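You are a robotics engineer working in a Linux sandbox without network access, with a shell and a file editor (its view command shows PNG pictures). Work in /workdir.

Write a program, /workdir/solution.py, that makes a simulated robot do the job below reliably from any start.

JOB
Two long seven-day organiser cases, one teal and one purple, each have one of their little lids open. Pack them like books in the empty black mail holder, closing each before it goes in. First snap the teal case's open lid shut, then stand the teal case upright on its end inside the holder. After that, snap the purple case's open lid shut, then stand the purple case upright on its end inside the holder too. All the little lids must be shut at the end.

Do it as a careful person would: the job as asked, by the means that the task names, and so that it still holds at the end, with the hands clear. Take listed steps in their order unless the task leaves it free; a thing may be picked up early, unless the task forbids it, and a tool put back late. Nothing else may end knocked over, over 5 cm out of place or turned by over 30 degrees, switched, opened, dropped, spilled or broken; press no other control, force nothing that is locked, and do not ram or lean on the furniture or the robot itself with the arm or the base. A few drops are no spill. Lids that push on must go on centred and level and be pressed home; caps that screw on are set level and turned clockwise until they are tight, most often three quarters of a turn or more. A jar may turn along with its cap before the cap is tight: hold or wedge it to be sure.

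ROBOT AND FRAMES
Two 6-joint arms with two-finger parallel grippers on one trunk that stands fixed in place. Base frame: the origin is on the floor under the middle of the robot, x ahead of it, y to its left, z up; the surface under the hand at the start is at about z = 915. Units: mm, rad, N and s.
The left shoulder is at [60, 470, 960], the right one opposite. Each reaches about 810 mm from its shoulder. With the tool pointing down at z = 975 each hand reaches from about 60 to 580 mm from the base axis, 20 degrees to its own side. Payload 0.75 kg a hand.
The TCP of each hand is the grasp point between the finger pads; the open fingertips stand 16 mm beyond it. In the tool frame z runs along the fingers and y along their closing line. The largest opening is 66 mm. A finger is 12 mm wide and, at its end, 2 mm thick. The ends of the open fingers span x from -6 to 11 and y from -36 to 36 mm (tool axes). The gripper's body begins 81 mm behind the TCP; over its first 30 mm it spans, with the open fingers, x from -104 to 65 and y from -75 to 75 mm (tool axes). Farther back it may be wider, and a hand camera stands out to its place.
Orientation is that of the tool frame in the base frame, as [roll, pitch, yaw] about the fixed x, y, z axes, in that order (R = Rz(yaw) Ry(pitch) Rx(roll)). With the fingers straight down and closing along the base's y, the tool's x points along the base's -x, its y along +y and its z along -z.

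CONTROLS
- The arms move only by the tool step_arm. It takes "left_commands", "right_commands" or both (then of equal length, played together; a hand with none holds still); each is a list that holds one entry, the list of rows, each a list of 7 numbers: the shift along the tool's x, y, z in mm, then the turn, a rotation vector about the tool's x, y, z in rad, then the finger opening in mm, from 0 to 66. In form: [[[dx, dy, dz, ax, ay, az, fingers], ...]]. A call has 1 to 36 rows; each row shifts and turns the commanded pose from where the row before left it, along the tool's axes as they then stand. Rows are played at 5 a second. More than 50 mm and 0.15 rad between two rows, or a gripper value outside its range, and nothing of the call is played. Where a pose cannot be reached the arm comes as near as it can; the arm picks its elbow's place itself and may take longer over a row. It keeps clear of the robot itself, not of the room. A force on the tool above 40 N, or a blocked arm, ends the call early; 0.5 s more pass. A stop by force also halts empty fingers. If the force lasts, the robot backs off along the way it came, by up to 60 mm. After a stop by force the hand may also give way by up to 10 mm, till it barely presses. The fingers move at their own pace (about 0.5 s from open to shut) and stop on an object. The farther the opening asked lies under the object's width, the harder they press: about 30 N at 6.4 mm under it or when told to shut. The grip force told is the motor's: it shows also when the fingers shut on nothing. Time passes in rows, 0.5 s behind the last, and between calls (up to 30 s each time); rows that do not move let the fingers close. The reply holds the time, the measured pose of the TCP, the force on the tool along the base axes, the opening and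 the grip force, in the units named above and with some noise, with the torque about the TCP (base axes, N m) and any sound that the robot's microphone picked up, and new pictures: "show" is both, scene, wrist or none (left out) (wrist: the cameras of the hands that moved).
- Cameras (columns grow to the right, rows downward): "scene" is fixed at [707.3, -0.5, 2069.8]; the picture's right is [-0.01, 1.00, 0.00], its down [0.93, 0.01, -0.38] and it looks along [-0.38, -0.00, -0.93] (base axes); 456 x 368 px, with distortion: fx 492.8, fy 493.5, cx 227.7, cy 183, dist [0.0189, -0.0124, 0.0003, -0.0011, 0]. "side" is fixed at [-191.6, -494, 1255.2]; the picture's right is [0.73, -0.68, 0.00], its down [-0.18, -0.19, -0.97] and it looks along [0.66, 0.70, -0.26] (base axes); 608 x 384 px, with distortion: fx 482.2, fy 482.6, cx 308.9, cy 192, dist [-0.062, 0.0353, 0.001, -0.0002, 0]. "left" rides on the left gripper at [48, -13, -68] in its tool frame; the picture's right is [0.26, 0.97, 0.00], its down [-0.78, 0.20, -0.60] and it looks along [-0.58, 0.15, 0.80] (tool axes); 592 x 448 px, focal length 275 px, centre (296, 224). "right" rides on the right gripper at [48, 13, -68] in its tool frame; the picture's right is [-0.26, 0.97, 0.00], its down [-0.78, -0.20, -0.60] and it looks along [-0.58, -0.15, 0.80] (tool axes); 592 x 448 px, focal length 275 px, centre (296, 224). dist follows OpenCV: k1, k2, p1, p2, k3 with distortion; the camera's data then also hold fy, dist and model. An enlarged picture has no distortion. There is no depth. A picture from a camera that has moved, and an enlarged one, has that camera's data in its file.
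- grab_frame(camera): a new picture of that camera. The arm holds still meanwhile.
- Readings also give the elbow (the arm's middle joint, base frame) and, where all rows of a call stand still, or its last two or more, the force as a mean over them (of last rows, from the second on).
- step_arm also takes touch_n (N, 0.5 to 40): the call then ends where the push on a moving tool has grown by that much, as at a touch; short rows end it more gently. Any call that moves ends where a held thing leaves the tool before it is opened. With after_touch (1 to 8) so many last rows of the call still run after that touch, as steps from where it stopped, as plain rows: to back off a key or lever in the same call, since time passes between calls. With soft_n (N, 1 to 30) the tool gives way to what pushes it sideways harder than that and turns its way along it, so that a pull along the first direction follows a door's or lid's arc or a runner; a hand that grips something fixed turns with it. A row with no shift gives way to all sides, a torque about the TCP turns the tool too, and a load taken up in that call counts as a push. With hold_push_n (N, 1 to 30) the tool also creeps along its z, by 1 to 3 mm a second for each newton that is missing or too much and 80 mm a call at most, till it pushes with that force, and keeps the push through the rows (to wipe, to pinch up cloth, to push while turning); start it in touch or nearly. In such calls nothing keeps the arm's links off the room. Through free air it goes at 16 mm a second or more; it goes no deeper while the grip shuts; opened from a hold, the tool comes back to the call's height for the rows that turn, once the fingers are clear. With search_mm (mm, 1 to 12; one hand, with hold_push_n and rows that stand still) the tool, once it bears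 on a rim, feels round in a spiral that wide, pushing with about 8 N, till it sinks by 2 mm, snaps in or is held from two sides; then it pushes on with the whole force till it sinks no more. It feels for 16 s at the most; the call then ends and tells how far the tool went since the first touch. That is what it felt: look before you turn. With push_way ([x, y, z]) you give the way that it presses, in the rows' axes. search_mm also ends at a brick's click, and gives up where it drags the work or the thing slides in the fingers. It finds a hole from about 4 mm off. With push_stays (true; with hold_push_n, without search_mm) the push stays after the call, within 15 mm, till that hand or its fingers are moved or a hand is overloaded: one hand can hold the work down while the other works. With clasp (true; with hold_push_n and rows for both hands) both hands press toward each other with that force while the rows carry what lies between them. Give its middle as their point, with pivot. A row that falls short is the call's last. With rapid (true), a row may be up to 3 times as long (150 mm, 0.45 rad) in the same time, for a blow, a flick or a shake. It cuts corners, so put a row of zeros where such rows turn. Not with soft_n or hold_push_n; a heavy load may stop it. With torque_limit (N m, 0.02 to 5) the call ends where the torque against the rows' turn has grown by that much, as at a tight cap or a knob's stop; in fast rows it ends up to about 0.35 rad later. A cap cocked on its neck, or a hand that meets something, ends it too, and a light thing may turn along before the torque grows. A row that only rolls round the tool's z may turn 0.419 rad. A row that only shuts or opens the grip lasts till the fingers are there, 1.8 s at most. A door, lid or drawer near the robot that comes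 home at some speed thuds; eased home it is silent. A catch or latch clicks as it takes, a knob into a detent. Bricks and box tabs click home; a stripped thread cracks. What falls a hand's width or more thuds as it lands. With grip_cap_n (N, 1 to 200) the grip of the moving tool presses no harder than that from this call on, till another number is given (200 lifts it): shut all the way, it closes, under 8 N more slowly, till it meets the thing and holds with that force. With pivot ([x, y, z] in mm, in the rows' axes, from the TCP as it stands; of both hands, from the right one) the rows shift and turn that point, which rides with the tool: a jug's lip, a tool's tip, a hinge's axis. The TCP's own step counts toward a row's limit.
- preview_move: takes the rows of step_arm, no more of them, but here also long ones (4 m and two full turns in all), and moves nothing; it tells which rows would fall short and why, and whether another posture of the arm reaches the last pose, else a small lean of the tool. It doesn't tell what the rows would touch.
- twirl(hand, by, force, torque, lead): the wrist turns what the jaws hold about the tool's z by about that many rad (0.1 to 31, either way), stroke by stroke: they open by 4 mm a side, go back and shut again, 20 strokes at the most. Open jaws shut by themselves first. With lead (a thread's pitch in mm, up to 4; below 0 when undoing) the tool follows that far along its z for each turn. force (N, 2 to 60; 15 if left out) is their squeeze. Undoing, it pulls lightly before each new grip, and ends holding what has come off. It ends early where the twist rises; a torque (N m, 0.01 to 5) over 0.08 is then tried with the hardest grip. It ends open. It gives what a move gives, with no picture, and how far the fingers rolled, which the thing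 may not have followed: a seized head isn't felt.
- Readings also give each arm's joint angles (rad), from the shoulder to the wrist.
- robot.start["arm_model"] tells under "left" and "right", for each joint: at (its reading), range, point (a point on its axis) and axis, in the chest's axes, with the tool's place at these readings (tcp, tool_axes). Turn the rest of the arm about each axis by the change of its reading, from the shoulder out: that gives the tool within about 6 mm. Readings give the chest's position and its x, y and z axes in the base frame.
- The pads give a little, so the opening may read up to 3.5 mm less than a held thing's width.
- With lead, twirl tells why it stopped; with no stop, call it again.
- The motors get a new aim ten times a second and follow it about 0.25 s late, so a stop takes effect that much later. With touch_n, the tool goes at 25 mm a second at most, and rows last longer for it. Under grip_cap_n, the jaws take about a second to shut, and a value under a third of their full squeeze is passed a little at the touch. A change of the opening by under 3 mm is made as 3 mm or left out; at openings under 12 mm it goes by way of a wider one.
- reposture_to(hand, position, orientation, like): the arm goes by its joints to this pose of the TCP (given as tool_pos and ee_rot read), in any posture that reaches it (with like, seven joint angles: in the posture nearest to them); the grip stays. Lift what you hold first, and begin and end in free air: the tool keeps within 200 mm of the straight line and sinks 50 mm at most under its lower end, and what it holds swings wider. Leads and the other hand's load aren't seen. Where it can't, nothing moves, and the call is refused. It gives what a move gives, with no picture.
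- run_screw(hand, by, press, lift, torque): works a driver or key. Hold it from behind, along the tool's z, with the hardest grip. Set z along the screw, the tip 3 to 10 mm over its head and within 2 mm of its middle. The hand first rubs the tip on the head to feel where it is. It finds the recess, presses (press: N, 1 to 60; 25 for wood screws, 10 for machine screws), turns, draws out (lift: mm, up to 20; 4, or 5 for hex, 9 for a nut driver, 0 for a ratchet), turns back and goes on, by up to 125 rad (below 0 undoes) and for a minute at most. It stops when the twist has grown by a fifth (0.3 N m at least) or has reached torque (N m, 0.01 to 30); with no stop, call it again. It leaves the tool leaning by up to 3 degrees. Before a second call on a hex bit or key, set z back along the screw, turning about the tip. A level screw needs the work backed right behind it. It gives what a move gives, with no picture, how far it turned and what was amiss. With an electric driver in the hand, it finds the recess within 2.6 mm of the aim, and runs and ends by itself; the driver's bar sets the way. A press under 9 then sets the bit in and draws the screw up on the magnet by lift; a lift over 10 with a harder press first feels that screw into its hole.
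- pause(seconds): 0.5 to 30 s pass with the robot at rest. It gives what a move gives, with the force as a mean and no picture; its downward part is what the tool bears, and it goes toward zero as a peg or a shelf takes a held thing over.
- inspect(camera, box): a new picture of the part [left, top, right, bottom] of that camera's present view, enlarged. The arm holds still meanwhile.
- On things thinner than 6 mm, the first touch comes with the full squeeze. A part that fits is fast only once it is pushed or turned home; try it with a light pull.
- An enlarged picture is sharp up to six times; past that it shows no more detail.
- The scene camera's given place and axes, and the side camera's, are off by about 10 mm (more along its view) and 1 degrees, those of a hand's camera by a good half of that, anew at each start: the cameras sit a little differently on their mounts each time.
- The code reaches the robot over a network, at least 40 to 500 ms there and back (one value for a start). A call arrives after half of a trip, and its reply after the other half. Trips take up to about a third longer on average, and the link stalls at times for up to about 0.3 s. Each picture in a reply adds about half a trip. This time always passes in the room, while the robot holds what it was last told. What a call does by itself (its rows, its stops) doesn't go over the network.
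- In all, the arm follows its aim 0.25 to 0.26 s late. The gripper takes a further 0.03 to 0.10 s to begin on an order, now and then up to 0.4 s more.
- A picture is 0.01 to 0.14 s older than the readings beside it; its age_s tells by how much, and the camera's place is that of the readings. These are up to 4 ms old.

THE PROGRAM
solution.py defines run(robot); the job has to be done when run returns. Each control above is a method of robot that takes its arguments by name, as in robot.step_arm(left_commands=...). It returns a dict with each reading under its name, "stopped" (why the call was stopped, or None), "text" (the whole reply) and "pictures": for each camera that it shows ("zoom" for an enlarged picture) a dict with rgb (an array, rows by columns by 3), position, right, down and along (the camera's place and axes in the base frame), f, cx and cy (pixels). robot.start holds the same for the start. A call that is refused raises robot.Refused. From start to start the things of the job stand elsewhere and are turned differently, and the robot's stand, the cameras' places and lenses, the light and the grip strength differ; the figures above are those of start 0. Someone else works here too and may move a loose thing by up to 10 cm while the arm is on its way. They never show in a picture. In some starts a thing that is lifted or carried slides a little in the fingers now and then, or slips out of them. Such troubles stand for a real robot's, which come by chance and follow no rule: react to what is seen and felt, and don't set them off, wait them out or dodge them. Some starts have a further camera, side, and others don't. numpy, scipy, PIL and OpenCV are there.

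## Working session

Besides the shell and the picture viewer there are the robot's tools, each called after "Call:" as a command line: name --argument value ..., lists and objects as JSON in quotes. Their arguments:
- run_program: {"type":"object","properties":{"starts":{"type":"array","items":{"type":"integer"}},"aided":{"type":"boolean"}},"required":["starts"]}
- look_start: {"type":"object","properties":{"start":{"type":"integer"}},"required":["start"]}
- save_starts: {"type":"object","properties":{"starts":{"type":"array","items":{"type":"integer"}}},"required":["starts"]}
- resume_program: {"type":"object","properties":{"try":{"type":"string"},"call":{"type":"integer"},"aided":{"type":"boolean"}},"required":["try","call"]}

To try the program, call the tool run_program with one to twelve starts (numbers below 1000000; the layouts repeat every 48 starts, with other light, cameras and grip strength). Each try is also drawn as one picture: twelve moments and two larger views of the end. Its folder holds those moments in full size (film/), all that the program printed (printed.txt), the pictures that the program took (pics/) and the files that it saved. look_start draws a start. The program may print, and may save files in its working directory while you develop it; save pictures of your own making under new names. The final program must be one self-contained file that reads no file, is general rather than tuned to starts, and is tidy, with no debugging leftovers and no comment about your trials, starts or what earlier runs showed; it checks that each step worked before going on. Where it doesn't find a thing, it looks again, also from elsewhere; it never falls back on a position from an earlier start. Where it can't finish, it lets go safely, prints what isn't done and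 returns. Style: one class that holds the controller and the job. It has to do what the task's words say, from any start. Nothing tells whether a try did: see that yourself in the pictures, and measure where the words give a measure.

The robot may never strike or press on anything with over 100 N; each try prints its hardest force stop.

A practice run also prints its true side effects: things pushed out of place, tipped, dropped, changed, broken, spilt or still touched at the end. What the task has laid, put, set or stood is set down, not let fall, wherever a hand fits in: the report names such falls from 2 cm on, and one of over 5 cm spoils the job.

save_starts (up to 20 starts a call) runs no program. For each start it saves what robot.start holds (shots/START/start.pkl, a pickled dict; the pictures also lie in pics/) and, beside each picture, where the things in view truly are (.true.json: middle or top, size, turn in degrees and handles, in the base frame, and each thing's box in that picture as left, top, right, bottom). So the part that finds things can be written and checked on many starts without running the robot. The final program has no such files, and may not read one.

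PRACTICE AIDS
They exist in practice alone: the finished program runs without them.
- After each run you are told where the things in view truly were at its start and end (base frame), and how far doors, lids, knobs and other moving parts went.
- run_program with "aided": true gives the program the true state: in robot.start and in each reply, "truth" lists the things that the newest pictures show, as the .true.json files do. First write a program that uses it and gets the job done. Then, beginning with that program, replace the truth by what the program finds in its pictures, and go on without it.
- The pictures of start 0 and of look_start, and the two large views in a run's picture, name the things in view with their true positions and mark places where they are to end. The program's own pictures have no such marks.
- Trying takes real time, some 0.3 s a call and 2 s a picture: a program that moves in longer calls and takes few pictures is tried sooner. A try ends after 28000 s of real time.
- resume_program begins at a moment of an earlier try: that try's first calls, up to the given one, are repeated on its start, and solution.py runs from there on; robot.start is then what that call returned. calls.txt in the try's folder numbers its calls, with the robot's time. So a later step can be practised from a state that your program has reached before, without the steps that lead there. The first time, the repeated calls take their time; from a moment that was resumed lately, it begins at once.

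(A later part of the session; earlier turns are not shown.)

```bash
cd /workdir; cat src/geometry.py
```

```text
"""Shut the open lid of the teal and of the purple pill case and stand both in the mail holder.

Lengths are in mm, angles in rad, poses are 4x4 matrices in the robot's base frame.
A case's frame has x along it (Sunday to Saturday), y towards the hinges and z up from its underside.
The holder's frame has x along it, y towards its back plate and z up from the counter.
"""
from contextlib import suppress
from itertools import product
from types import SimpleNamespace as Record

import cv2
import numpy as np
from scipy.sparse.csgraph import dijkstra
from scipy.spatial.transform import Rotation

DEG = np.pi / 180
COUNTER_Z = 915.0
AHEAD = (350, 0)     # the middle of the area that is searched
COLOURS = ("teal", "purple")
MOST_STEPS = 70
MOST_SETBACKS, MOST_REPEATS = 12, 6     # since the last lid was shut or case packed; repeats are alike and in a row
MOST_MISHAPS = 7     # with a case in the fingers, before it is put back: a slide counts one, a setback three


# ---------------------------------------------------------------- poses and boxes

def turn(axis, angle):
    """Rotation matrices about the x, y or z axis (0, 1, 2)."""
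    angle = np.asarray(angle, float)
    i, j = (axis + 1) % 3, (axis + 2) % 3
    R = np.zeros(angle.shape + (3, 3))
    R[..., axis, axis] = 1
    R[..., i, i] = R[..., j, j] = np.cos(angle)
    R[..., j, i] = np.sin(angle)
    R[..., i, j] = -np.sin(angle)
    return R


def pose(R=np.eye(3), p=(0, 0, 0)):
    R, p = np.asarray(R, float), np.asarray(p, float)
    T = np.zeros(np.broadcast_shapes(R.shape[:-2], p.shape[:-1]) + (4, 4))
    T[..., :3, :3], T[..., :3, 3], T[..., 3, 3] = R, p, 1
    return T


def shift(x=0, y=0, z=0):
    return pose(p=np.stack(np.broadcast_arrays(x, y, z), -1))


def inv(T):
    R = T[..., :3, :3].swapaxes(-1, -2)
    return pose(R, -(R @ T[..., :3, 3:])[..., 0])


def apply(T, X):
    X = np.asarray(X, float)
    origin = T[..., :3, 3] if X.ndim == 1 else T[..., None, :3, 3]
    return X @ T[..., :3, :3].swapaxes(-1, -2) + origin


def twist(A, B):
    """The shift and the turn, along the base axes, that lead from pose A to pose B."""
    return np.r_[B[:3, 3] - A[:3, 3], Rotation.from_matrix(B[:3, :3] @ A[:3, :3].T).as_rotvec()]


def nudge(T, d):
    return pose(Rotation.from_rotvec(d[..., 3:]).as_matrix() @ T[:3, :3], T[:3, 3] + d[..., :3])


def size_of(d):
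    """A twist's size in mm; its turn counts as at the end of a case."""
    return max(np.linalg.norm(d[:3]), 120 * np.linalg.norm(d[3:]))


def grid(*axes):
    """All combinations of the given values, as one array for each axis."""
    return [a.ravel() for a in np.meshgrid(*axes, indexing="ij")]


def box(lo, hi, T=np.eye(4)):
    """A box as (pose of its middle, half sizes)."""
    lo, hi = np.array(lo, float), np.array(hi, float)
    return T @ pose(p=(lo + hi) / 2), (hi - lo) / 2


def moved(T, boxes):
    return [(T @ B, half) for B, half in boxes]


def gaps(P, radius, boxes):
    """The least distance between the boxes and each set of balls (P: ..., balls, 3)."""
    X = np.ascontiguousarray(np.moveaxis(P, -1, 0), np.float32)
    flat = X.reshape(3, -1)
    best = np.full(flat.shape[1], np.inf, np.float32)
    for T, half in boxes:
        B = inv(T).astype(np.float32)
        d = np.abs(B[:3, :3] @ flat + B[:3, 3:]) - half.astype(np.float32)[:, None]
        depth = np.minimum(np.maximum(np.maximum(d[0], d[1]), d[2]), 0)
        d = np.square(np.maximum(d, 0))
        best = np.minimum(best, np.sqrt(d[0] + d[1] + d[2]) + depth)
    return (best.reshape(P.shape[:-1]) - radius).min(-1)


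# ---------------------------------------------------------------- the things of the job

CASE_END, LID_PITCH, LIDS = 119.0, 34.0, 7
AJAR = 4.5 * DEG     # a lid that rests on its catch
CASE_SECTION = np.array([(22, 0), (22, 28), (-25, 39), (-30, 39), (-30, 26), (-22, 0)], float)
CASE_POINTS = np.array([(x, y, z) for x in np.linspace(-CASE_END, CASE_END, 17) for y, z in CASE_SECTION])
HOLDER_END, HOLDER_SIDE, WALL, RIM, PLATE, FLOOR = 100.0, 40.0, 3.0, 110.0, 250.0, 4.0


def title(name):
    return "the holder" if name == "holder" else f"the {name} case"


def resting_on(a, b):
    """A case's pose when it lies on the counter on corners a and b of its section."""
    y, z = CASE_SECTION[b] - CASE_SECTION[a]
    R = turn(0, -np.arctan2(z, y))
    return pose(R, (0, 0, -(CASE_POINTS @ R[2]).min()))


RESTS = np.array([resting_on(a, (a + 1) % 6) for a in (5, 0, 1, 4)])     # lids, tabs, underside or hinges on top


def face_up(T):
    """Which of the ways to rest comes nearest to a case's pose."""
    return int((RESTS[:, 2, :3] @ T[2, :3]).argmax())


def height_of(T):
    """How far a case's lowest point is above the counter."""
    return apply(T, CASE_POINTS)[..., 2].min(-1) - COUNTER_Z


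def rest_of(T):
    """What is left of a pose on the counter without its place and heading."""
    return pose(turn(2, -np.arctan2(T[1, 0], T[0, 0])) @ T[:3, :3], (0, 0, T[2, 3] - COUNTER_Z))


def lid_frame(i, angle=0.0):
    """Origin on the hinge of lid i; the lid extends along -y."""
    return pose(turn(0, -angle), (LID_PITCH * (i - 3), 22, 27))


def case_boxes(lids):
    """The body, then each lid and its tab; lids maps the open lids to their angles."""
    boxes = [box((-CASE_END, -22, 0), (CASE_END, 22, 26))]
    for i in range(LIDS):
        F = lid_frame(i, lids.get(i, 0.0))
        boxes += [box((-16.4, -52, -1), (16.4, 0, 1), F), box((-7, -51.8, 1), (7, -46.8, 12), F)]
    return boxes


def tab_boxes(lids):
    """What stands out above a case: its tabs and its open lids."""
    return [box((-17, -52, -1), (17, 0, 12), lid_frame(i, lids[i])) if i in lids else case_boxes({})[2 + 2 * i]
            for i in range(LIDS)]


def case_solid(T, lids=()):
    """A case's rough shape, as an obstacle."""
    boxes = [box((-CASE_END, -30, 0), (CASE_END, 22, 28)), box((-109, -30, 28), (109, -25, 39))]
    return moved(T, boxes + [tab_boxes(lids)[i] for i in lids])


def holder_solid(T=np.eye(4)):
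    """The pocket, taken as filled, and the back plate."""
    x, y = HOLDER_END, HOLDER_SIDE
    return [box((-x, -y, 0), (x, y - WALL, RIM), T), box((-x, y - WALL, 0), (x, y, PLATE), T)]


def holder_walls(T, thick=WALL):
    x, y = HOLDER_END - WALL, HOLDER_SIDE - WALL
    return [box((-x - thick, -y - thick, 0), (x + thick, -y, RIM), T),
            box((-x - thick, -y, 0), (-x, y, RIM), T), box((x, -y, 0), (x + thick, y, RIM), T),
            box((-HOLDER_END, y, 0), (HOLDER_END, y + thick, PLATE), T)]


def is_inside(K):
    """Whether the foot of a case at K, in the holder's frame, is in the pocket."""
    foot = min(apply(K, [(-CASE_END, 0, 13), (CASE_END, 0, 13)]), key=lambda end: end[2])
    return abs(foot[0]) < HOLDER_END and abs(foot[1]) < HOLDER_SIDE and foot[2] < RIM


def is_packed(K):
    """Whether a case at K, in the holder's frame, stands upright on the pocket's floor."""
    return is_inside(K) and abs(K[2, 0]) > np.cos(12 * DEG) and K[2, 3] < FLOOR + CASE_END + 20


# The workplace, in the frame of the holder where it is first seen, at the counter's corner.
COUNTER_FROM, COUNTER_TO = (-112, -700), (378, 33)
WORK_AREA = (-130, -330, 0), (330, 40, 40)
KEEP_OUT = [box((378, -700, -400), (900, 280, 900)),     # the fridge
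            box((-25, -900, 425), (400, -330, 900)),     # the wall cabinet
            box((0, -700, 0), (380, -340, 150)),         # tubes and bottles
            box((235, -450, 0), (380, -235, 190))]       # tall jars
ROBOT_STAND = [box((-400, -700, 700), (210, 700, 865)), box((-190, -40, 860), (-110, 40, 2000))]
UNSEEN = [box((-900, -900, 700), (300, -600, 2000)), box((-900, 720, 700), (300, 900, 2000)),
          box((-900, -900, 700), (-300, 900, 2000))]     # beside and behind the robot


def on_counter(P, margins=(0, 0, 0, 0)):
    """Whether points (x, y) of the workplace lie over the counter, so far inside its edges."""
    return (P > np.add(COUNTER_FROM, margins[:2])).all(-1) & (P < np.subtract(COUNTER_TO, margins[2:])).all(-1)


# ---------------------------------------------------------------- the arms

SHOULDER = {"left": np.array([60.0, 470, 960]), "right": np.array([60.0, -470, 960])}
MIRROR = {"left": np.array([-1.0, 1, 1, -1, 1, -1]), "right": np.ones(6)}
UPPER, CRANK, FORE, HAND = 300.0, 60.0, 300.0, 199.7
JOINT_MIN = np.array([-3.054, -1.815, 0.45, -3.054, 0.15, -3.054])   # clear of the stretched elbow and wrist
JOINT_MAX = np.array([3.054, 1.222, 2.9, 3.054, 2.199, 3.054])
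WIDE_OPEN = 66.0
DOWN = np.diag([1.0, -1, -1])     # a tool that points down
TIP_CORNERS = np.array([(x, y, 18) for x in (-3, 9) for y in (-2.5, 2.5)])     # of the shut fingers


def forward(side, q):
    """The tool's pose and the corners of the arm (shoulder, crank, elbow, wrist) for joint angles q."""
    a = np.moveaxis(np.asarray(q) * MIRROR[side], -1, 0)
    waist = turn(2, a[0])
    upper, fore = waist @ turn(1, a[1]), waist @ turn(1, a[1] + a[2])
    crank = SHOULDER[side] + UPPER * upper[..., 2]
    elbow = crank + CRANK * upper[..., 0]
    wrist = elbow + FORE * fore[..., 2]
    R = fore @ turn(2, a[3]) @ turn(1, a[4]) @ turn(2, a[5])
    return pose(R, wrist + HAND * R[..., 2]), (SHOULDER[side], crank, elbow, wrist)


def inverse(side, T):
    """Joint angles for tool poses, with the elbow up and the wrist bent forward; nan if out of reach."""
    upper, crank = np.hypot(UPPER, CRANK), np.arctan2(CRANK, UPPER)
    w = T[..., :3, 3] - HAND * T[..., :3, 2] - SHOULDER[side]
    d = np.linalg.norm(w, axis=-1)
    d = np.where((d > 60) & (d < upper + FORE), d, np.nan)
    waist = np.arctan2(w[..., 1], w[..., 0])
    lift = np.arccos(w[..., 2] / d) - np.arccos((upper ** 2 + d ** 2 - FORE ** 2) / (2 * upper * d)) - crank
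    bend = np.pi - np.arccos((upper ** 2 + FORE ** 2 - d ** 2) / (2 * upper * FORE)) + crank
    M = (turn(2, waist) @ turn(1, lift + bend)).swapaxes(-1, -2) @ T[..., :3, :3]
    wrist = (np.arctan2(M[..., 1, 2], M[..., 0, 2]), np.arccos(np.clip(M[..., 2, 2], -1, 1)),
             np.arctan2(M[..., 2, 1], -M[..., 2, 0]))
    return np.stack([waist, lift, bend, *wrist], -1) * MIRROR[side]


def tool_jacobian(side, q):
    """How the tool shifts and turns, along its own axes, as each joint (column) turns."""
    T = forward(side, q + 1e-4 * np.eye(7, 6))[0]
    return np.transpose([twist(np.eye(4), inv(T[6]) @ turned) for turned in T[:6]]) / 1e-4


def slack(side, q):
    """How far each joint's command has to lead it before it turns; the shoulder's friction grows with its load."""
    shoulder, _, _, wrist = forward(side, q)[1]
    return np.array([1, 5 + 0.02 * np.linalg.norm((wrist - shoulder)[:2]), 5, 1.5, 2.5, 2]) / 1000


def leeway(q):
    """How far joint angles stay inside their ranges."""
    return np.nan_to_num(np.minimum(q - JOINT_MIN, JOINT_MAX - q).min(-1), nan=-1)


def finger_balls(opening):
    """Both fingers as balls (x, y, z, radius) in the tool frame."""
    balls = []
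    for z in (16, 10, 4, -3, -11, -20, -30, -42, -55, -68):
        x0, x1 = np.interp(z, (-75, -52, 18), (-22, -27, -3)), np.interp(z, (-75, -45, 18), (26, 33, 9))
        y0, y1 = np.interp(z, (-55, 18), (6, 0)), np.interp(z, (-45, 18), (28, 2.5))
        r = max(2, (y1 - y0) / 2)
        for x, s in product(np.linspace(x0 + 0.8 * r, x1 - 0.8 * r, 3), (-1, 1)):
            balls.append((x, s * (opening + y0 + y1) / 2, z, r))
    return np.array(balls)


def palm_balls(side):
    """The gripper's rail, camera, motor, bracket and wrist as balls in the tool frame."""
    lens = 13 if side == "right" else -13
    balls = [(x, y, -87, 15) for x in (-11, 15) for y in np.linspace(-66, 66, 7)]
    balls += [(52 + x, lens + y, -78, 11) for x in (-4, 4) for y in (-4, 4)] + [(40, lens, -87, 14)]
    balls += [(x, 0, -117, 25) for x in (-20, -2)]
    balls += [(x, y, z, 17) for x, z in ((-55, -118), (-77, -120), (-100, -112)) for y in (-11, 11)]
    return np.array(balls + [(0, 0, z, 33) for z in (-150, -175, -200)], float)


def link_balls(corners):
    """The centres and radii of balls along the upper arm and the forearm."""
    shoulder, crank, elbow, wrist = (c[..., None, :] for c in corners)
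    t = np.linspace(0, 1, 13)[:, None]
    centres = np.concatenate([shoulder + t[2::2] * (crank - shoulder), elbow + t * (wrist - elbow)], -2)
    return centres, np.r_[np.full(6, 33.0), np.interp(t[:, 0], (0, 0.25, 0.55, 0.75), (38, 24, 24, 31))]


def arm_balls(side, q, opening, skew):
    """The centres and radii of balls that fill the arm and its hand, for joint angles q."""
    T, corners = forward(side, q)
    hand = np.vstack([finger_balls(opening), palm_balls(side)])
    links, radii = link_balls(corners)
    return np.concatenate([apply(T @ skew, hand[:, :3]), links], -2), np.r_[hand[:, 3], radii]


def arm_solid(side, q):
    """An arm's rough shape, as an obstacle."""
    T, (shoulder, crank, elbow, wrist) = forward(side, q)
    boxes = [box((-115, -80, -230), (65, 80, 20), T), box(shoulder - (100, 100, 100), shoulder + (100, 100, 40))]
    for a, b in ((shoulder, crank), (elbow, wrist)):
        R = Rotation.align_vectors(b - a, (0, 0, 1))[0].as_matrix()
        boxes.append(box((-40, -40, -40), (40, 40, 340), pose(R, a)))
    return boxes


def gaps_to_own_arm(P, radius, corners):
    """The least distance between balls at the hand and the arm's base, upper arm and forearm."""
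    shoulder, crank, elbow, wrist = (c[..., None, :] for c in corners)
    least = np.linalg.norm(P - shoulder + (0, 0, 40), axis=-1) - 110
    for a, b, r in ((shoulder, crank, 35), (elbow, wrist, 28)):
        t = np.clip(((P - a) * (b - a)).sum(-1, keepdims=True) / 300 ** 2, 0, 1)
        least = np.minimum(least, np.linalg.norm(P - a - t * (b - a), axis=-1) - r)
    return (least - radius).min(-1)
```

```bash
cd /workdir; cat src/vision.py
```

```text
# ---------------------------------------------------------------- pictures

def make_view(picture):
    """A picture, undistorted and white-balanced, with its camera's matrix K and given pose T."""
    K = np.array([[picture["f"], 0, picture["cx"] - 0.5],
                  [0, picture.get("fy", picture["f"]), picture["cy"] - 0.5], [0, 0, 1]])
    rgb = np.ascontiguousarray(picture["rgb"])
    if picture.get("dist") is not None:
        rgb = cv2.undistort(rgb, K, np.array(picture["dist"], float))
    im = cv2.GaussianBlur(rgb.astype(np.float32), (0, 0), 0.7)
    some = im[::3, ::3].reshape(-1, 3)
    grey = some[(some.mean(1) > 70) & (some.max(1) < 250) & (np.ptp(some, axis=1) < 0.3 * some.mean(1))]
    if len(grey) > 100:
        grey = grey[grey.mean(1) >= np.median(grey.mean(1))]
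        im /= np.median(grey / grey.mean(1, keepdims=True), 0)
    R = Rotation.from_matrix(np.c_[picture["right"], picture["down"], picture["along"]]).as_matrix()
    return Record(T=pose(R, picture["position"]), K=K, im=im, size=np.array(im.shape[1::-1]))


def likeness(im, name):
    """How surely, from 0 to 1, pixels have the colour of the thing named."""
    r, g, b = np.moveaxis(im, -1, 0)
    y = (r + g + b) / 3 + 25
    if name == "teal":
        like = ((np.minimum(g, b + 0.05 * y) - r - np.maximum(0, b - g - 0.12 * y)) / y - 0.06) / 0.11
    elif name == "purple":
        like = np.minimum(np.minimum(r + 0.08 * y, b) - g - np.maximum(0, r - b), 4 * (r - g) + 0.1 * y) / y * 10 - 1
    else:
        like = np.log(150 / (np.maximum(np.maximum(r, g), b) + 4)) / 3.2
    return np.clip(like, 0, 1)


def project(view, X):
    return X[..., :2] / np.maximum(X[..., 2:], 1) * view.K.diagonal()[:2] + view.K[:2, 2]


def rays_through(view, u):
    return np.c_[(u - view.K[:2, 2]) / view.K.diagonal()[:2], np.ones(len(u))]


def sample(im, u):
    """An image's values at the places u (sets, points, 2); zero outside it."""
    parts = np.array_split(np.asarray(u, np.float32), len(u) // 30000 + 1)
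    return np.concatenate([cv2.remap(im, part, None, cv2.INTER_LINEAR) for part in parts])


def cast(boxes, origin, rays):
    """For each ray, the first box that it hits (or -1), how far along the ray, and on which axis' face."""
    which, far, axis = np.full(len(rays), -1), np.full(len(rays), np.inf), np.zeros(len(rays), int)
    for i, (T, half) in enumerate(boxes):
        o, d = (origin - T[:3, 3]) @ T[:3, :3], rays @ T[:3, :3]
        d[np.abs(d) < 1e-9] = 1e-9
        entries = (-np.sign(d) * half - o) / d
        entry = entries.max(1)
        hit = (entry < ((np.sign(d) * half - o) / d).min(1)) & (entry > 0) & (entry < far)
        which[hit], far[hit], axis[hit] = i, entry[hit], entries[hit].argmax(1)
    return which, far, axis


def depth_map(view, eye, centres, radii, boxes):
    """For a camera at 'eye', how near the given balls and boxes are at each pixel, or close beside it."""
    w, h = view.size // 4
    X, depth = apply(inv(eye), centres), np.full((h, w), 1e4, np.float32)
    for i in np.argsort(-X[:, 2]):
        if X[i, 2] > radii[i] + 12:
            u = np.clip(project(view, X[i]) / 4, -1e4, 1e4).round().astype(int).tolist()
            cv2.circle(depth, u, int(radii[i] * view.K[0, 0] / X[i, 2] / 4 + 0.7), X[i, 2], -1)
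    rays = rays_through(view, np.c_[tuple(grid(np.arange(h), np.arange(w))[::-1])] * 4 + 1.5)
    depth = np.minimum(depth, cast(moved(inv(eye), boxes), np.zeros(3), rays)[1].reshape(h, w).astype(np.float32))
    return cv2.resize(cv2.erode(depth, np.ones((3, 3))), view.size.tolist(), interpolation=cv2.INTER_NEAREST)


# ---------------------------------------------------------------- matching a thing's shape to a picture
# A sight is one thing in one picture: its name and open lids, the view, the depth of what may hide it,
# and the chains of frames that lead to the camera (eye) and to the thing. M is its pose before the camera.

def edge_points(boxes, step):
    """Points along the boxes' edges, with the edges' directions and the ways that point out of the box."""
    found = []
    for (T, half), k, s, t in product(boxes, range(3), (-1, 1), (-1, 1)):
        if half[k] >= 2:
            n = max(1, int(2 * half[k] / step))
            out = np.roll([0, s, t], k)
            X = out * half + np.outer((2 * np.arange(n) + 1) / n - 1, np.eye(3)[k] * half)
            found.append(np.c_[apply(T, X), np.tile(np.r_[T[:3, k], T[:3, :3] @ out], (n, 1))])
    return np.split(np.vstack(found), 3, 1)


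def mouth_points(step):
    """Like edge_points, round the holder's mouth."""
    x, y = HOLDER_END - WALL, HOLDER_SIDE - WALL
    P, D, out = edge_points([box((-x, -y, RIM), (x, y, RIM))], step)
    return P[out[:, 2] > 0], D[out[:, 2] > 0], out[out[:, 2] > 0] * (1, 1, 0)


def finger_points(opening):
    """Like edge_points, along the fingers' outline as their own camera sees it."""
    lines = [((18.2, 20.7, -30), (8.3, 0.2, 18), (0, 1, 0.3), np.linspace(0.25, 0.96, 20)),
             ((8.3, -0.2, 18), (-1.7, -0.3, 17.8), (0, -1, 1), np.linspace(0.25, 0.8, 6)),
             ((-1.7, -0.3, 17.8), (-17.8, 3.9, -30), (-1, -1, 0), np.linspace(0.04, 0.9, 20))]
    found = []
    for s, (a, b, out, shares) in product((-1, 1), lines if opening > 20 else lines[:1]):
        way = np.subtract(b, a)
        found += [np.array([a + t * way + (0, opening / 2, 0), way / np.linalg.norm(way), out]) * (1, s, 1)
                  for t in shares]
    return np.swapaxes(found, 0, 1)


def rough_fit(sight, M):
    """How well poses M fill a thing's outline with its colour and leave the surroundings free of it."""
    if sight.name == "holder":
        P, _, out = map(np.vstack, zip(edge_points(holder_solid(), 60), mouth_points(18)))
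        margin, gain, least = 7, 4, 0.3
    else:
        P, _, out = edge_points([box((-CASE_END, -26, 0), (CASE_END, 22, 28))], 22)
        margin, gain, least = 7, 0.7, 0.45
    like, scores = likeness(sight.view.im, sight.name), []
    for part in np.array_split(M, len(M) // 5000 + 1):
        X = apply(part, P - margin * out)
        u = project(sight.view, X)
        inner, outer = sample(like, u), sample(like, project(sight.view, apply(part, P + margin * out)))
        score = np.clip(gain * (inner - outer), -1, 1) + 0.3 * inner + np.minimum(inner / least - 1, 0)
        scores.append((score * (sample(sight.depth, u) > np.maximum(X[..., 2], 1))).mean(1))
    return np.concatenate(scores)


def finger_contrast(sight, M):
    """How well the fingers' outline, at poses M, follows steps of brightness in a picture."""
    (P, _, out), Y = finger_points(sight.opening), np.log(sight.view.im.max(2) + 10)
    inner, outer = (sample(Y, project(sight.view, apply(M, P + s * out))) for s in (-0.6, 0.6))
    return np.minimum(np.maximum((outer - inner) / 0.5, (inner - outer) / 0.8), 1).mean(1)


def seen_edges(sight, M, boxes, P, D):
    """Of edge points P with directions D, those in sight: indices, pixels, normals, what lies on each side."""
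    view, X, eye = sight.view, apply(M, P), inv(M)[:3, 3]
    u = project(view, X)
    along = project(view, X + D @ M[:3, :3].T) - u
    length = np.linalg.norm(along, axis=1)
    ok = (X[:, 2] > 15) & (u > 6).all(1) & (u < view.size - 7).all(1) & (length * X[:, 2] > 0.2 * view.K[0, 0])
    i = np.flatnonzero(ok & (sample(sight.depth, u[None])[0] > X[:, 2]))
    i = i[cast(boxes, eye, P[i] - eye)[1] > 1 - 1 / X[i, 2]]
    n = along[i] / length[i, None] @ [[0, 1], [-1, 0]]
    return i, u[i], n, [cast(boxes, eye, rays_through(view, u[i] + s * n) @ M[:3, :3]) for s in (-1.5, 1.5)]


def profiles(view, u, n, reach):
    """The picture along the normals n through the pixels u."""
    steps, along = np.arange(-reach - 5, reach + 6)[:, None], n @ [[0, 1], [-1, 0]]
    places = [np.clip((u + k * along)[:, None] + steps * n[:, None], 0, view.size - 1) for k in (-1.5, 0, 1.5)]
    return sum(sample(view.im, place) for place in places) / 3


def ahead(A, *steps):
    """The mean of profiles A so many pixels farther along."""
    return sum(np.roll(A, -k, axis=1) for k in steps) / len(steps)


def best_steps(P, u, n, score, fine, least):
    """The match of edge points P: in each profile the best scoring place, refined on the peak of 'fine'."""
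    reach, row = score.shape[1] // 2 - 5, np.arange(len(score))
    steps = np.arange(-reach - 5, reach + 6)
    k = (score * np.exp(-0.6 * (steps / reach) ** 2) * (np.abs(steps) <= reach)).argmax(1)
    value, k = score[row, k], np.clip(k, 2, len(steps) - 3)
    k += np.argmax([fine[row, k + j] for j in (-1, 0, 1)], 0) - 1
    a, b, c = (fine[row, k + j] for j in (-1, 0, 1))
    offset = steps[k] + np.clip(0.5 * (a - c) / np.minimum(a - 2 * b + c, -1e-6), -0.5, 0.5)
    return Record(P=P, n=n, u=u + offset[:, None] * n, weight=np.clip(2 * value, 0, 1) * (value > least))


def match_case(sight, M, reach):
    """A case's outline and, once it is nearly in place, the lids' borders and the seams between them."""
    boxes, scale = case_boxes(sight.lids), sight.view.K[0, 0] / max(60, np.linalg.norm(M[:3, 3]))
    P, D, _ = edge_points(boxes, np.clip(6 / scale, 2.5, 6))
    seams = [(LID_PITCH * (i - 2.5), y, 27.8) for i in range(LIDS - 1) if not {i, i + 1} & set(sight.lids)
             for y in np.linspace(-27, 19, 12)]
    is_seam = np.r_[np.zeros(len(P), bool), np.ones(len(seams), bool)]
    P, D = np.vstack([P] + seams), np.vstack([D] + [(0, 1, 0)] * len(seams))
    i, u, n, (A, B) = seen_edges(sight, M, boxes, P, D)
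    a, b = (np.where(which < 0, 0, 1 + which % 2) for which, _, _ in (A, B))    # nothing, body or tab, lid
    n[a < b] *= -1
    in_seam = (np.abs(P[i, 0] % LID_PITCH - 17) < 1.5) & (np.abs(P[i, 0]) < 110) & (P[i, 2] < 29) & (D[i, 1] > 0.9)
    outline = ~in_seam & (a * b == 0) & (a + b > 0)
    border = ~in_seam & (a * b == 2) & (np.where(a < b, B[2], A[2]) == 2)
    keep = outline | (reach <= 8) & (is_seam[i] | border)
    if keep.sum() < 8:
        return None
    i, u, n, outline = i[keep], u[keep], n[keep], outline[keep, None]
    I, seam = profiles(sight.view, u, n, reach), is_seam[i, None]
    C, Y = likeness(I, sight.name), np.log(I.mean(2) + 15)
    slope = np.linalg.norm(ahead(I, 1) - ahead(I, -1), axis=2)
    inner, outer, w = ahead(C, -2, -3), ahead(C, 2, 3), int(np.clip(round(1.3 * scale + 0.5), 2, 4))
    edge = np.maximum(inner - outer, 0) * np.minimum(1, 0.4 + slope / 60) * (1 + slope / 400)
    fall = 2 * np.maximum(ahead(Y, -1) - ahead(Y, 1), 0) * inner * outer
    dip = 3 * np.maximum(np.minimum(ahead(Y, w), ahead(Y, -w)) - Y, 0) * ahead(C, w) * ahead(C, -w)
    score = np.where(outline, edge, np.where(seam, dip, fall))
    return best_steps(P[i], u, n, score, np.where(seam, -Y, slope), 0.2)


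def match_dark(sight, M, reach):
    """The outline of the black fingers, or that of the black holder and of its mouth, which is darker still."""
    if sight.name in LENSES:
        boxes, (P, D, out) = [], finger_points(sight.opening)
        count, reach = len(P), min(reach, 4)
    else:
        boxes, step = holder_solid(), np.clip(6 * np.linalg.norm(M[:3, 3]) / sight.view.K[0, 0], 3, 8)
        P, D, out = map(np.vstack, zip(mouth_points(step), edge_points(boxes, step)))
        count = len(mouth_points(step)[0])
    i, u, n, (A, B) = seen_edges(sight, M, boxes, P, D)
    outward = ((project(sight.view, apply(M, P[i] + out[i])) - u) * n).sum(1) > 0
    n[np.where(i < count, ~outward, A[0] < 0)] *= -1
    keep = (i < count) != ((A[0] < 0) != (B[0] < 0))
    if keep.sum() < 8:
        return None
    G = profiles(sight.view, u[keep], n[keep], reach).max(2)
    Y, dark = np.log(G + 10), np.clip((120 - np.minimum(ahead(G, -2), ahead(G, -3))) / 40, 0, 1)
    rise = np.maximum(ahead(Y, 1, 2) - ahead(Y, -1, -2), 0) * dark
    return best_steps(P[i][keep], u[keep], n[keep], rise, ahead(G, 1) - ahead(G, -1), 0.18)


def match(sight, M, reach):
    return (match_case if sight.name in COLOURS else match_dark)(sight, M, reach)


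def misses(view, M, found):
    """How many pixels the edges found lie beside those of the thing at M."""
    return ((found.u - project(view, apply(M, found.P))) * found.n).sum(1)


def agreement(sight, M):
    """How many edge points of a thing at M are seen in their place, and how many were looked for."""
    found = match(sight, M, 4)
    if found is None:
        return np.zeros(2)
    return np.array([((np.abs(misses(sight.view, M, found)) < 1.6) & (found.weight > 0)).sum(), len(found.P)])


# ---------------------------------------------------------------- the belief about where everything is
# It holds the poses of the fixed cameras, of each real hand against its reading, of each hand's lens
# and of the things, and each arm's true joint angles less their readings, with the covariance of all errors.

LENSES = ("left lens", "right lens")
FRAMES = ("scene", "side", "left", "right", "holder") + LENSES + COLOURS
OFFSETS = ("left joints", "right joints")
BLOCK = {name: slice(6 * i, 6 * i + 6) for i, name in enumerate(FRAMES + OFFSETS)}
LEVEL = np.array([1, 1, 0.03, 0.01, 0.01, 0.4])      # the doubt about a thing that lies on the counter
ANYHOW = np.array([1, 1, 0.7, 0.7, 0.7, 0.7])       # and about one that may have turned any way


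def loosen(belief, name, spread):
    """Add to the doubt about a frame's shifts (mm) and turns (degrees) along its parent's axes."""
    belief.cov[BLOCK[name], BLOCK[name]] += np.diag((np.asarray(spread) * np.repeat([1, DEG], 3)) ** 2)


def assume(belief, name, T, spread):
    belief.pose[name] = T
    belief.cov[BLOCK[name]] = belief.cov[:, BLOCK[name]] = 0
    loosen(belief, name, spread)


def blank_belief():
    return Record(pose=dict.fromkeys(FRAMES, np.eye(4)), offsets=dict.fromkeys(OFFSETS, np.zeros(6)),
                  cov=np.diag(np.repeat([1, (1.3 * DEG) ** 2], (6 * len(FRAMES), 6 * len(OFFSETS)))))


def copy_of(belief):
    return Record(pose=dict(belief.pose), offsets=dict(belief.offsets), cov=belief.cov.copy())


def carry_over(belief, side, change):
    """Let a hand's error follow its joints' offsets to a posture in which the tool's jacobian differs by 'change'."""
    F = np.eye(len(belief.cov))
    F[BLOCK[side], BLOCK[side + " joints"]] = change
    belief.pose[side] = nudge(belief.pose[side], change @ belief.offsets[side + " joints"])
    belief.cov = F @ belief.cov @ F.T


def chained(belief, chain):
    """The pose at the end of a chain of given poses and named frames."""
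    T = np.eye(4)
    for link in chain:
        T = T @ (belief.pose[link] if isinstance(link, str) else link)
    return T


def relation(belief, sight):
    """A thing's pose before the camera, and how that follows the errors of the frames."""
    to_camera = inv(chained(belief, sight.eye))
    M, J = to_camera @ chained(belief, sight.thing), np.zeros((6, len(belief.cov)))
    for chain, sign in ((sight.thing, 1), (sight.eye, -1)):
        for k, link in enumerate(chain):
            if isinstance(link, str):
                parent = to_camera @ chained(belief, chain[:k])
                R, lever = parent[:3, :3], M[:3, 3] - (parent @ belief.pose[link])[:3, 3]
                J[:, BLOCK[link]] += sign * np.block([[R, np.cross(R.T, lever).T], [0 * R, R]])
    return M, J


def rough_pose(belief, sight):
    """The pose before the camera, among those that the belief allows, that fits the picture best."""
    M, J = relation(belief, sight)
    root, best = np.linalg.cholesky(J @ belief.cov @ J.T + 1e-9 * np.eye(6)), np.zeros(6)
    for scale in (1.3, 0.6, 0.3, 0.15):
        draws = best + scale * np.vstack([np.zeros(6), np.random.default_rng(int(100 * scale)).normal(size=(500, 6))])
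        best = draws[(rough_fit(sight, nudge(M, draws @ root.T)) - 0.002 * (draws ** 2).sum(1)).argmax()]
    return nudge(M, root @ best)


def rough_errors(belief, sights, count):
    """Distinct errors of the frames, among those that the belief allows, that best fit one camera's sights."""
    relations, rng = [relation(belief, sight) for sight in sights], np.random.default_rng(0)
    scene = relation(belief, Record(eye=sights[0].eye, thing=["holder"]))[1]
    basis = np.linalg.solve(np.linalg.cholesky(scene @ belief.cov @ scene.T), scene @ belief.cov)

    def fit(draws):
        fits = [rough_fit(sight, nudge(M, draws @ basis @ J.T)) for sight, (M, J) in zip(sights, relations)]
        return sum(fits) - 0.002 * (draws ** 2).sum(1)

    draws = rng.normal(0, 1.3, (6000, 6))
    scores = fit(draws)
    for _ in range(count):
        best = draws[scores.argmax()]
        scores[np.linalg.norm(draws - best, axis=1) < 1.5] = -np.inf
        for scale in (0.3, 0.12):
            near = best + rng.normal(0, scale, (150, 6))
            best = near[fit(near).argmax()]
        yield best @ basis


def corrected(belief, errors):
    return {name: nudge(belief.pose[name], errors[BLOCK[name]]) for name in FRAMES}


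def adjusted(belief, sights, start=None):
    """The belief that fits both the old one and the sights; the search may start from given errors of the frames."""
    new, prior = copy_of(belief), np.linalg.inv(belief.cov)
    offset = np.zeros(len(prior)) if start is None else start
    new.pose, rough = corrected(belief, offset), [sight for sight in sights if sight.name in COLOURS and start is None]
    for reach in [None] * bool(rough) + [14, 8, 5, 3]:
        if reach is None:
            matches = [(sight, match(sight, rough_pose(new, sight), 14)) for sight in rough]
        else:
            matches = [(sight, match(sight, relation(new, sight)[0], reach)) for sight in sights]
        for width in (40, 15, 6, 3) if reach is None else np.maximum(reach / np.array([2, 3, 4]), 0.9):
            A, b = prior.copy(), -prior @ offset
            for sight, found in matches:
                if found is not None:
                    M, J = relation(new, sight)
                    X, r = apply(M, found.P), misses(sight.view, M, found)
                    g = found.n * sight.view.K.diagonal()[:2] / X[:, 2:]
                    g = np.c_[g, -(g * X[:, :2]).sum(1) / X[:, 2]]
                    J = np.c_[g, np.cross(X - M[:3, 3], g)] @ J
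                    weight = found.weight / (1 + (r / width) ** 2) ** 2 / (2 * min(width, 2)) ** 2
                    A, b = A + J.T @ (J * weight[:, None]), b + J.T @ (r * weight)
            offset = offset + np.linalg.solve(A, b)
            new.pose = corrected(belief, offset)
    new.offsets = {name: belief.offsets[name] + offset[BLOCK[name]] for name in OFFSETS}
    new.cov = np.linalg.inv(A)
    return new


def poses_on_counter(belief, sights, rests, around, reach):
    """Poses on the counter, in any of the ways to rest, at the spots where the sights show a thing's colour."""
    steps = np.arange(-reach, reach + 1, 14)
    x, y = grid(around[0] + steps, around[1] + steps)
    spots, likes = np.c_[x, y, 0 * x + COUNTER_Z], np.zeros(len(x))
    for sight in sights:
        X = apply(inv(chained(belief, sight.eye)), spots + (0, 0, RIM if sight.name == "holder" else 20))
        like, u = cv2.dilate(likeness(sight.view.im, sight.name), np.ones((9, 9))), project(sight.view, X)[None]
        likes += np.where(sample(sight.depth, u) > X[:, 2], sample(like, u), 0.5)[0] / len(sights)
    spots = spots[np.argsort(-likes)[:np.clip((likes > 0.45).sum(), 20, 900 / np.sqrt(len(rests))).astype(int)]]
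    spot, yaw, rest = grid(np.arange(len(spots)), np.arange(0, 360, 10) * DEG, np.arange(len(rests)))
    return pose(turn(2, yaw), spots[spot]) @ np.array(rests)[rest]


def propped_rests():
    """The ways in which a case can lie with one end on something."""
    T = (pose(turn(1, np.array([-28, -17, -8, 8, 17, 28]) * DEG))[:, None] @ RESTS).reshape(-1, 4, 4)
    return shift(z=-COUNTER_Z - height_of(T)) @ T


def poses_in_holder():
    """Poses, in the holder's frame, in which a case may stand or lean in it."""
    x, y, across, along, facing, end = np.random.default_rng(0).uniform(-1, 1, (6, 60000))
    R = turn(1, 55 * DEG * along ** 3) @ turn(0, 18 * DEG * across ** 3) @ turn(2, np.pi * facing)
    K = pose(R @ turn(1, np.sign(end) * np.pi / 2), np.c_[90 * x, 25 * y, 0 * x] + CASE_END * R[:, :, 2]) @ shift(z=-13)
    K = shift(z=FLOOR - COUNTER_Z - height_of(K)) @ K
    return K[gaps(apply(K, CASE_POINTS), 0, holder_walls(np.eye(4), 60)) > -4]


def poses_in_hand(slip):
    """Poses to which a case may have slid in the fingers from 'slip'."""
    rng = np.random.default_rng(0)
    spread = np.array([20, 2, 20, 8 * DEG, 35 * DEG, 8 * DEG]) * rng.uniform(0.1, 1.3, (8000, 1))
    return nudge(slip, spread * rng.normal(size=spread.shape))


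def lens_poses(given, sights):
    """The few distinct poses of a hand's lens, near the given one, that fit its sights of the fingers best."""
    rng = np.random.default_rng(0)
    T = shift(*rng.normal(0, 5.5, (3, 8000))) @ given
    scores = sum(finger_contrast(sight, inv(T)) for sight in sights)
    for _ in range(4):
        near = shift(*rng.normal(0, 1, (3, 300))) @ T[scores.argmax()]
        scores[np.linalg.norm(T[:, :3, 3] - near[:, :3, 3].mean(0), axis=1) < 4] = -np.inf
        yield near[sum(finger_contrast(sight, inv(near)) for sight in sights).argmax()]


def fit_at(belief, sights, T):
    """The rough fit of a thing to its sights for each of the poses T of its frame."""
    trial = Record(pose={**belief.pose, sights[0].name: T})
    return sum(rough_fit(sight, inv(chained(belief, sight.eye)) @ chained(trial, sight.thing)) for sight in sights)


def best_fits(belief, sights, T, count, free=LEVEL):
    """The distinct poses, near those given and changed only in the 'free' ways, that fit the sights best."""
    draws = np.random.default_rng(0).normal(size=(300, 6)) * free * np.repeat([1, DEG], 3)
    scores, places = fit_at(belief, sights, T), []
    for _ in range(count):
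        best = T[scores.argmax()]
        alike = np.einsum("nij,ij->n", T[:, :3, :3], best[:3, :3]) > 2.7
        scores[alike & (np.linalg.norm(T[:, :3, 3] - best[:3, 3], axis=1) < 45)] = -np.inf
        for scale in (7, 3):
            near = nudge(best, scale * draws)
            best = near[fit_at(belief, sights, near).argmax()]
        places.append(best)
    return np.array(places)[np.argsort(-fit_at(belief, sights, np.array(places)))]


def edge_counts(belief, sights):
    return sum(agreement(sight, relation(belief, sight)[0]) for sight in sights)


def support(belief, sights):
    """The edge points seen in their place, less those that are missing."""
    seen, sought = edge_counts(belief, sights)
    return 2 * seen - sought


def share_seen(belief, sights):
    seen, sought = edge_counts(belief, sights)
    return (seen + 2) / (sought + 4)


def realigned(belief, mount, sights, own):
    """Like adjusted, after a wide search for the pose of the frame that carries the camera with the 'own' sights."""
    doubtful = copy_of(belief)
    loosen(doubtful, mount, (6, 6, 6, 1.5, 1.5, 1.5))
    start = max(rough_errors(doubtful, own, 14), key=lambda errors: support(adjusted(doubtful, own, errors), own))
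    return adjusted(doubtful, sights, start)


def with_lids(sights, lids):
    return [Record(**{**vars(sight), "lids": lids}) for sight in sights]


def read_lids(belief, sights, angles=(70,), fewest=0):
    """The open lids of a case, with their angles, as they fit the sights best."""
    lids, score = {}, support(belief, with_lids(sights, {}))
    while True:
        options = [{**lids, i: angle * DEG} for i in range(LIDS) if i not in lids for angle in angles]
        scores = [support(belief, with_lids(sights, option)) for option in options]
        if len(lids) >= fewest and max(scores, default=-np.inf) < score + 20:
            return lids
        lids, score = options[int(np.argmax(scores))], max(scores)


def refitted(belief, sights, T, spread):
    """The belief that fits the sights of a thing which is taken to be near T."""
    guess = copy_of(belief)
    assume(guess, sights[0].name, T, spread)
    return adjusted(guess, with_lids(sights, {}))


def identify(belief, sights, places, spread, fewest_lids=0):
    """Of the places where a thing may be, the one best borne out, with the belief and the open lids there."""
    results = []
    for T in places:
        fitted = refitted(belief, sights, T, spread)
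        lids = read_lids(fitted, sights, fewest=fewest_lids) if sights[0].name in COLOURS else {}
        seen = with_lids(sights, lids)
        results.append(Record(score=support(fitted, seen), share=share_seen(fitted, seen), belief=fitted, lids=lids))
    return max(results, key=lambda result: result.score)
```

```bash
cd /workdir; sed -n 268,279p src/job.py; cat dev/calls.py; python dev/calls.py runs/019_start360 150 200 | cut -c1-220
```

```text
        way = 0 if arm.seen_at is None else min(np.linalg.norm(self.joints(arm) - arm.seen_at), 1)
        loosen(self.belief, arm.side, np.repeat([1 + 2 * way, 0.7 + way], 3))
        arm.seen_at = self.joints(arm)
        if self.held:
            loosen(self.belief, self.held.colour, (3, 1, 3, 2, 4, 2))
        seen = {name: self.sights(shots + [close], name) for name in self.found}
        sights = sum(seen.values(), [])
        self.prior, belief = self.belief, adjusted(self.belief, sights + fingers)
        if self.held and self.has_slid(seen[self.held.colour], belief):
            belief = adjusted(self.belief, sights)
        nearby = [seen[name][-1] for name in self.found]
        if share_seen(belief, nearby) < 0.7:
import pickle,sys,numpy as np
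s,log=pickle.load(open(f'/workdir/runs/{sys.argv[1]}/log.pkl','rb'))
np.set_printoptions(suppress=True,linewidth=200,precision=1)
for i in range(int(sys.argv[2])-1,min(int(sys.argv[3]),len(log))):
    m,kw,r=log[i]
    if m=='step_arm':
        side='left' if 'left_commands' in kw else 'right'; rows=np.array(kw[side+'_commands'][0]); t=rows.sum(0)
        print(i+1,side[0],len(rows),'sum',t[:3],np.degrees(t[3:6]),'->',r[side+'_tool_pos'],r[side+'_joint angles'],'F',r[side+'_ft_force'],'w',r[side+'_width'],{k:v for k,v in kw.items() if 'comm' not in k and k!='push_way'} or '',r['stopped'] or '',r.get('heard',''))
    else: print(i+1,m,kw.get('camera'))Traceback (most recent call last):
  File "/workdir/dev/calls.py", line 2, in <module>
    s,log=pickle.load(open(f'/workdir/runs/{sys.argv[1]}/log.pkl','rb'))
                      ~~~~^^^^^^^^^^^^^^^^^^^^^^^^^^^^^^^^^^^^^^^^^^^^^
FileNotFoundError: [Errno 2] No such file or directory: '/workdir/runs/runs/019_start360/log.pkl'
```

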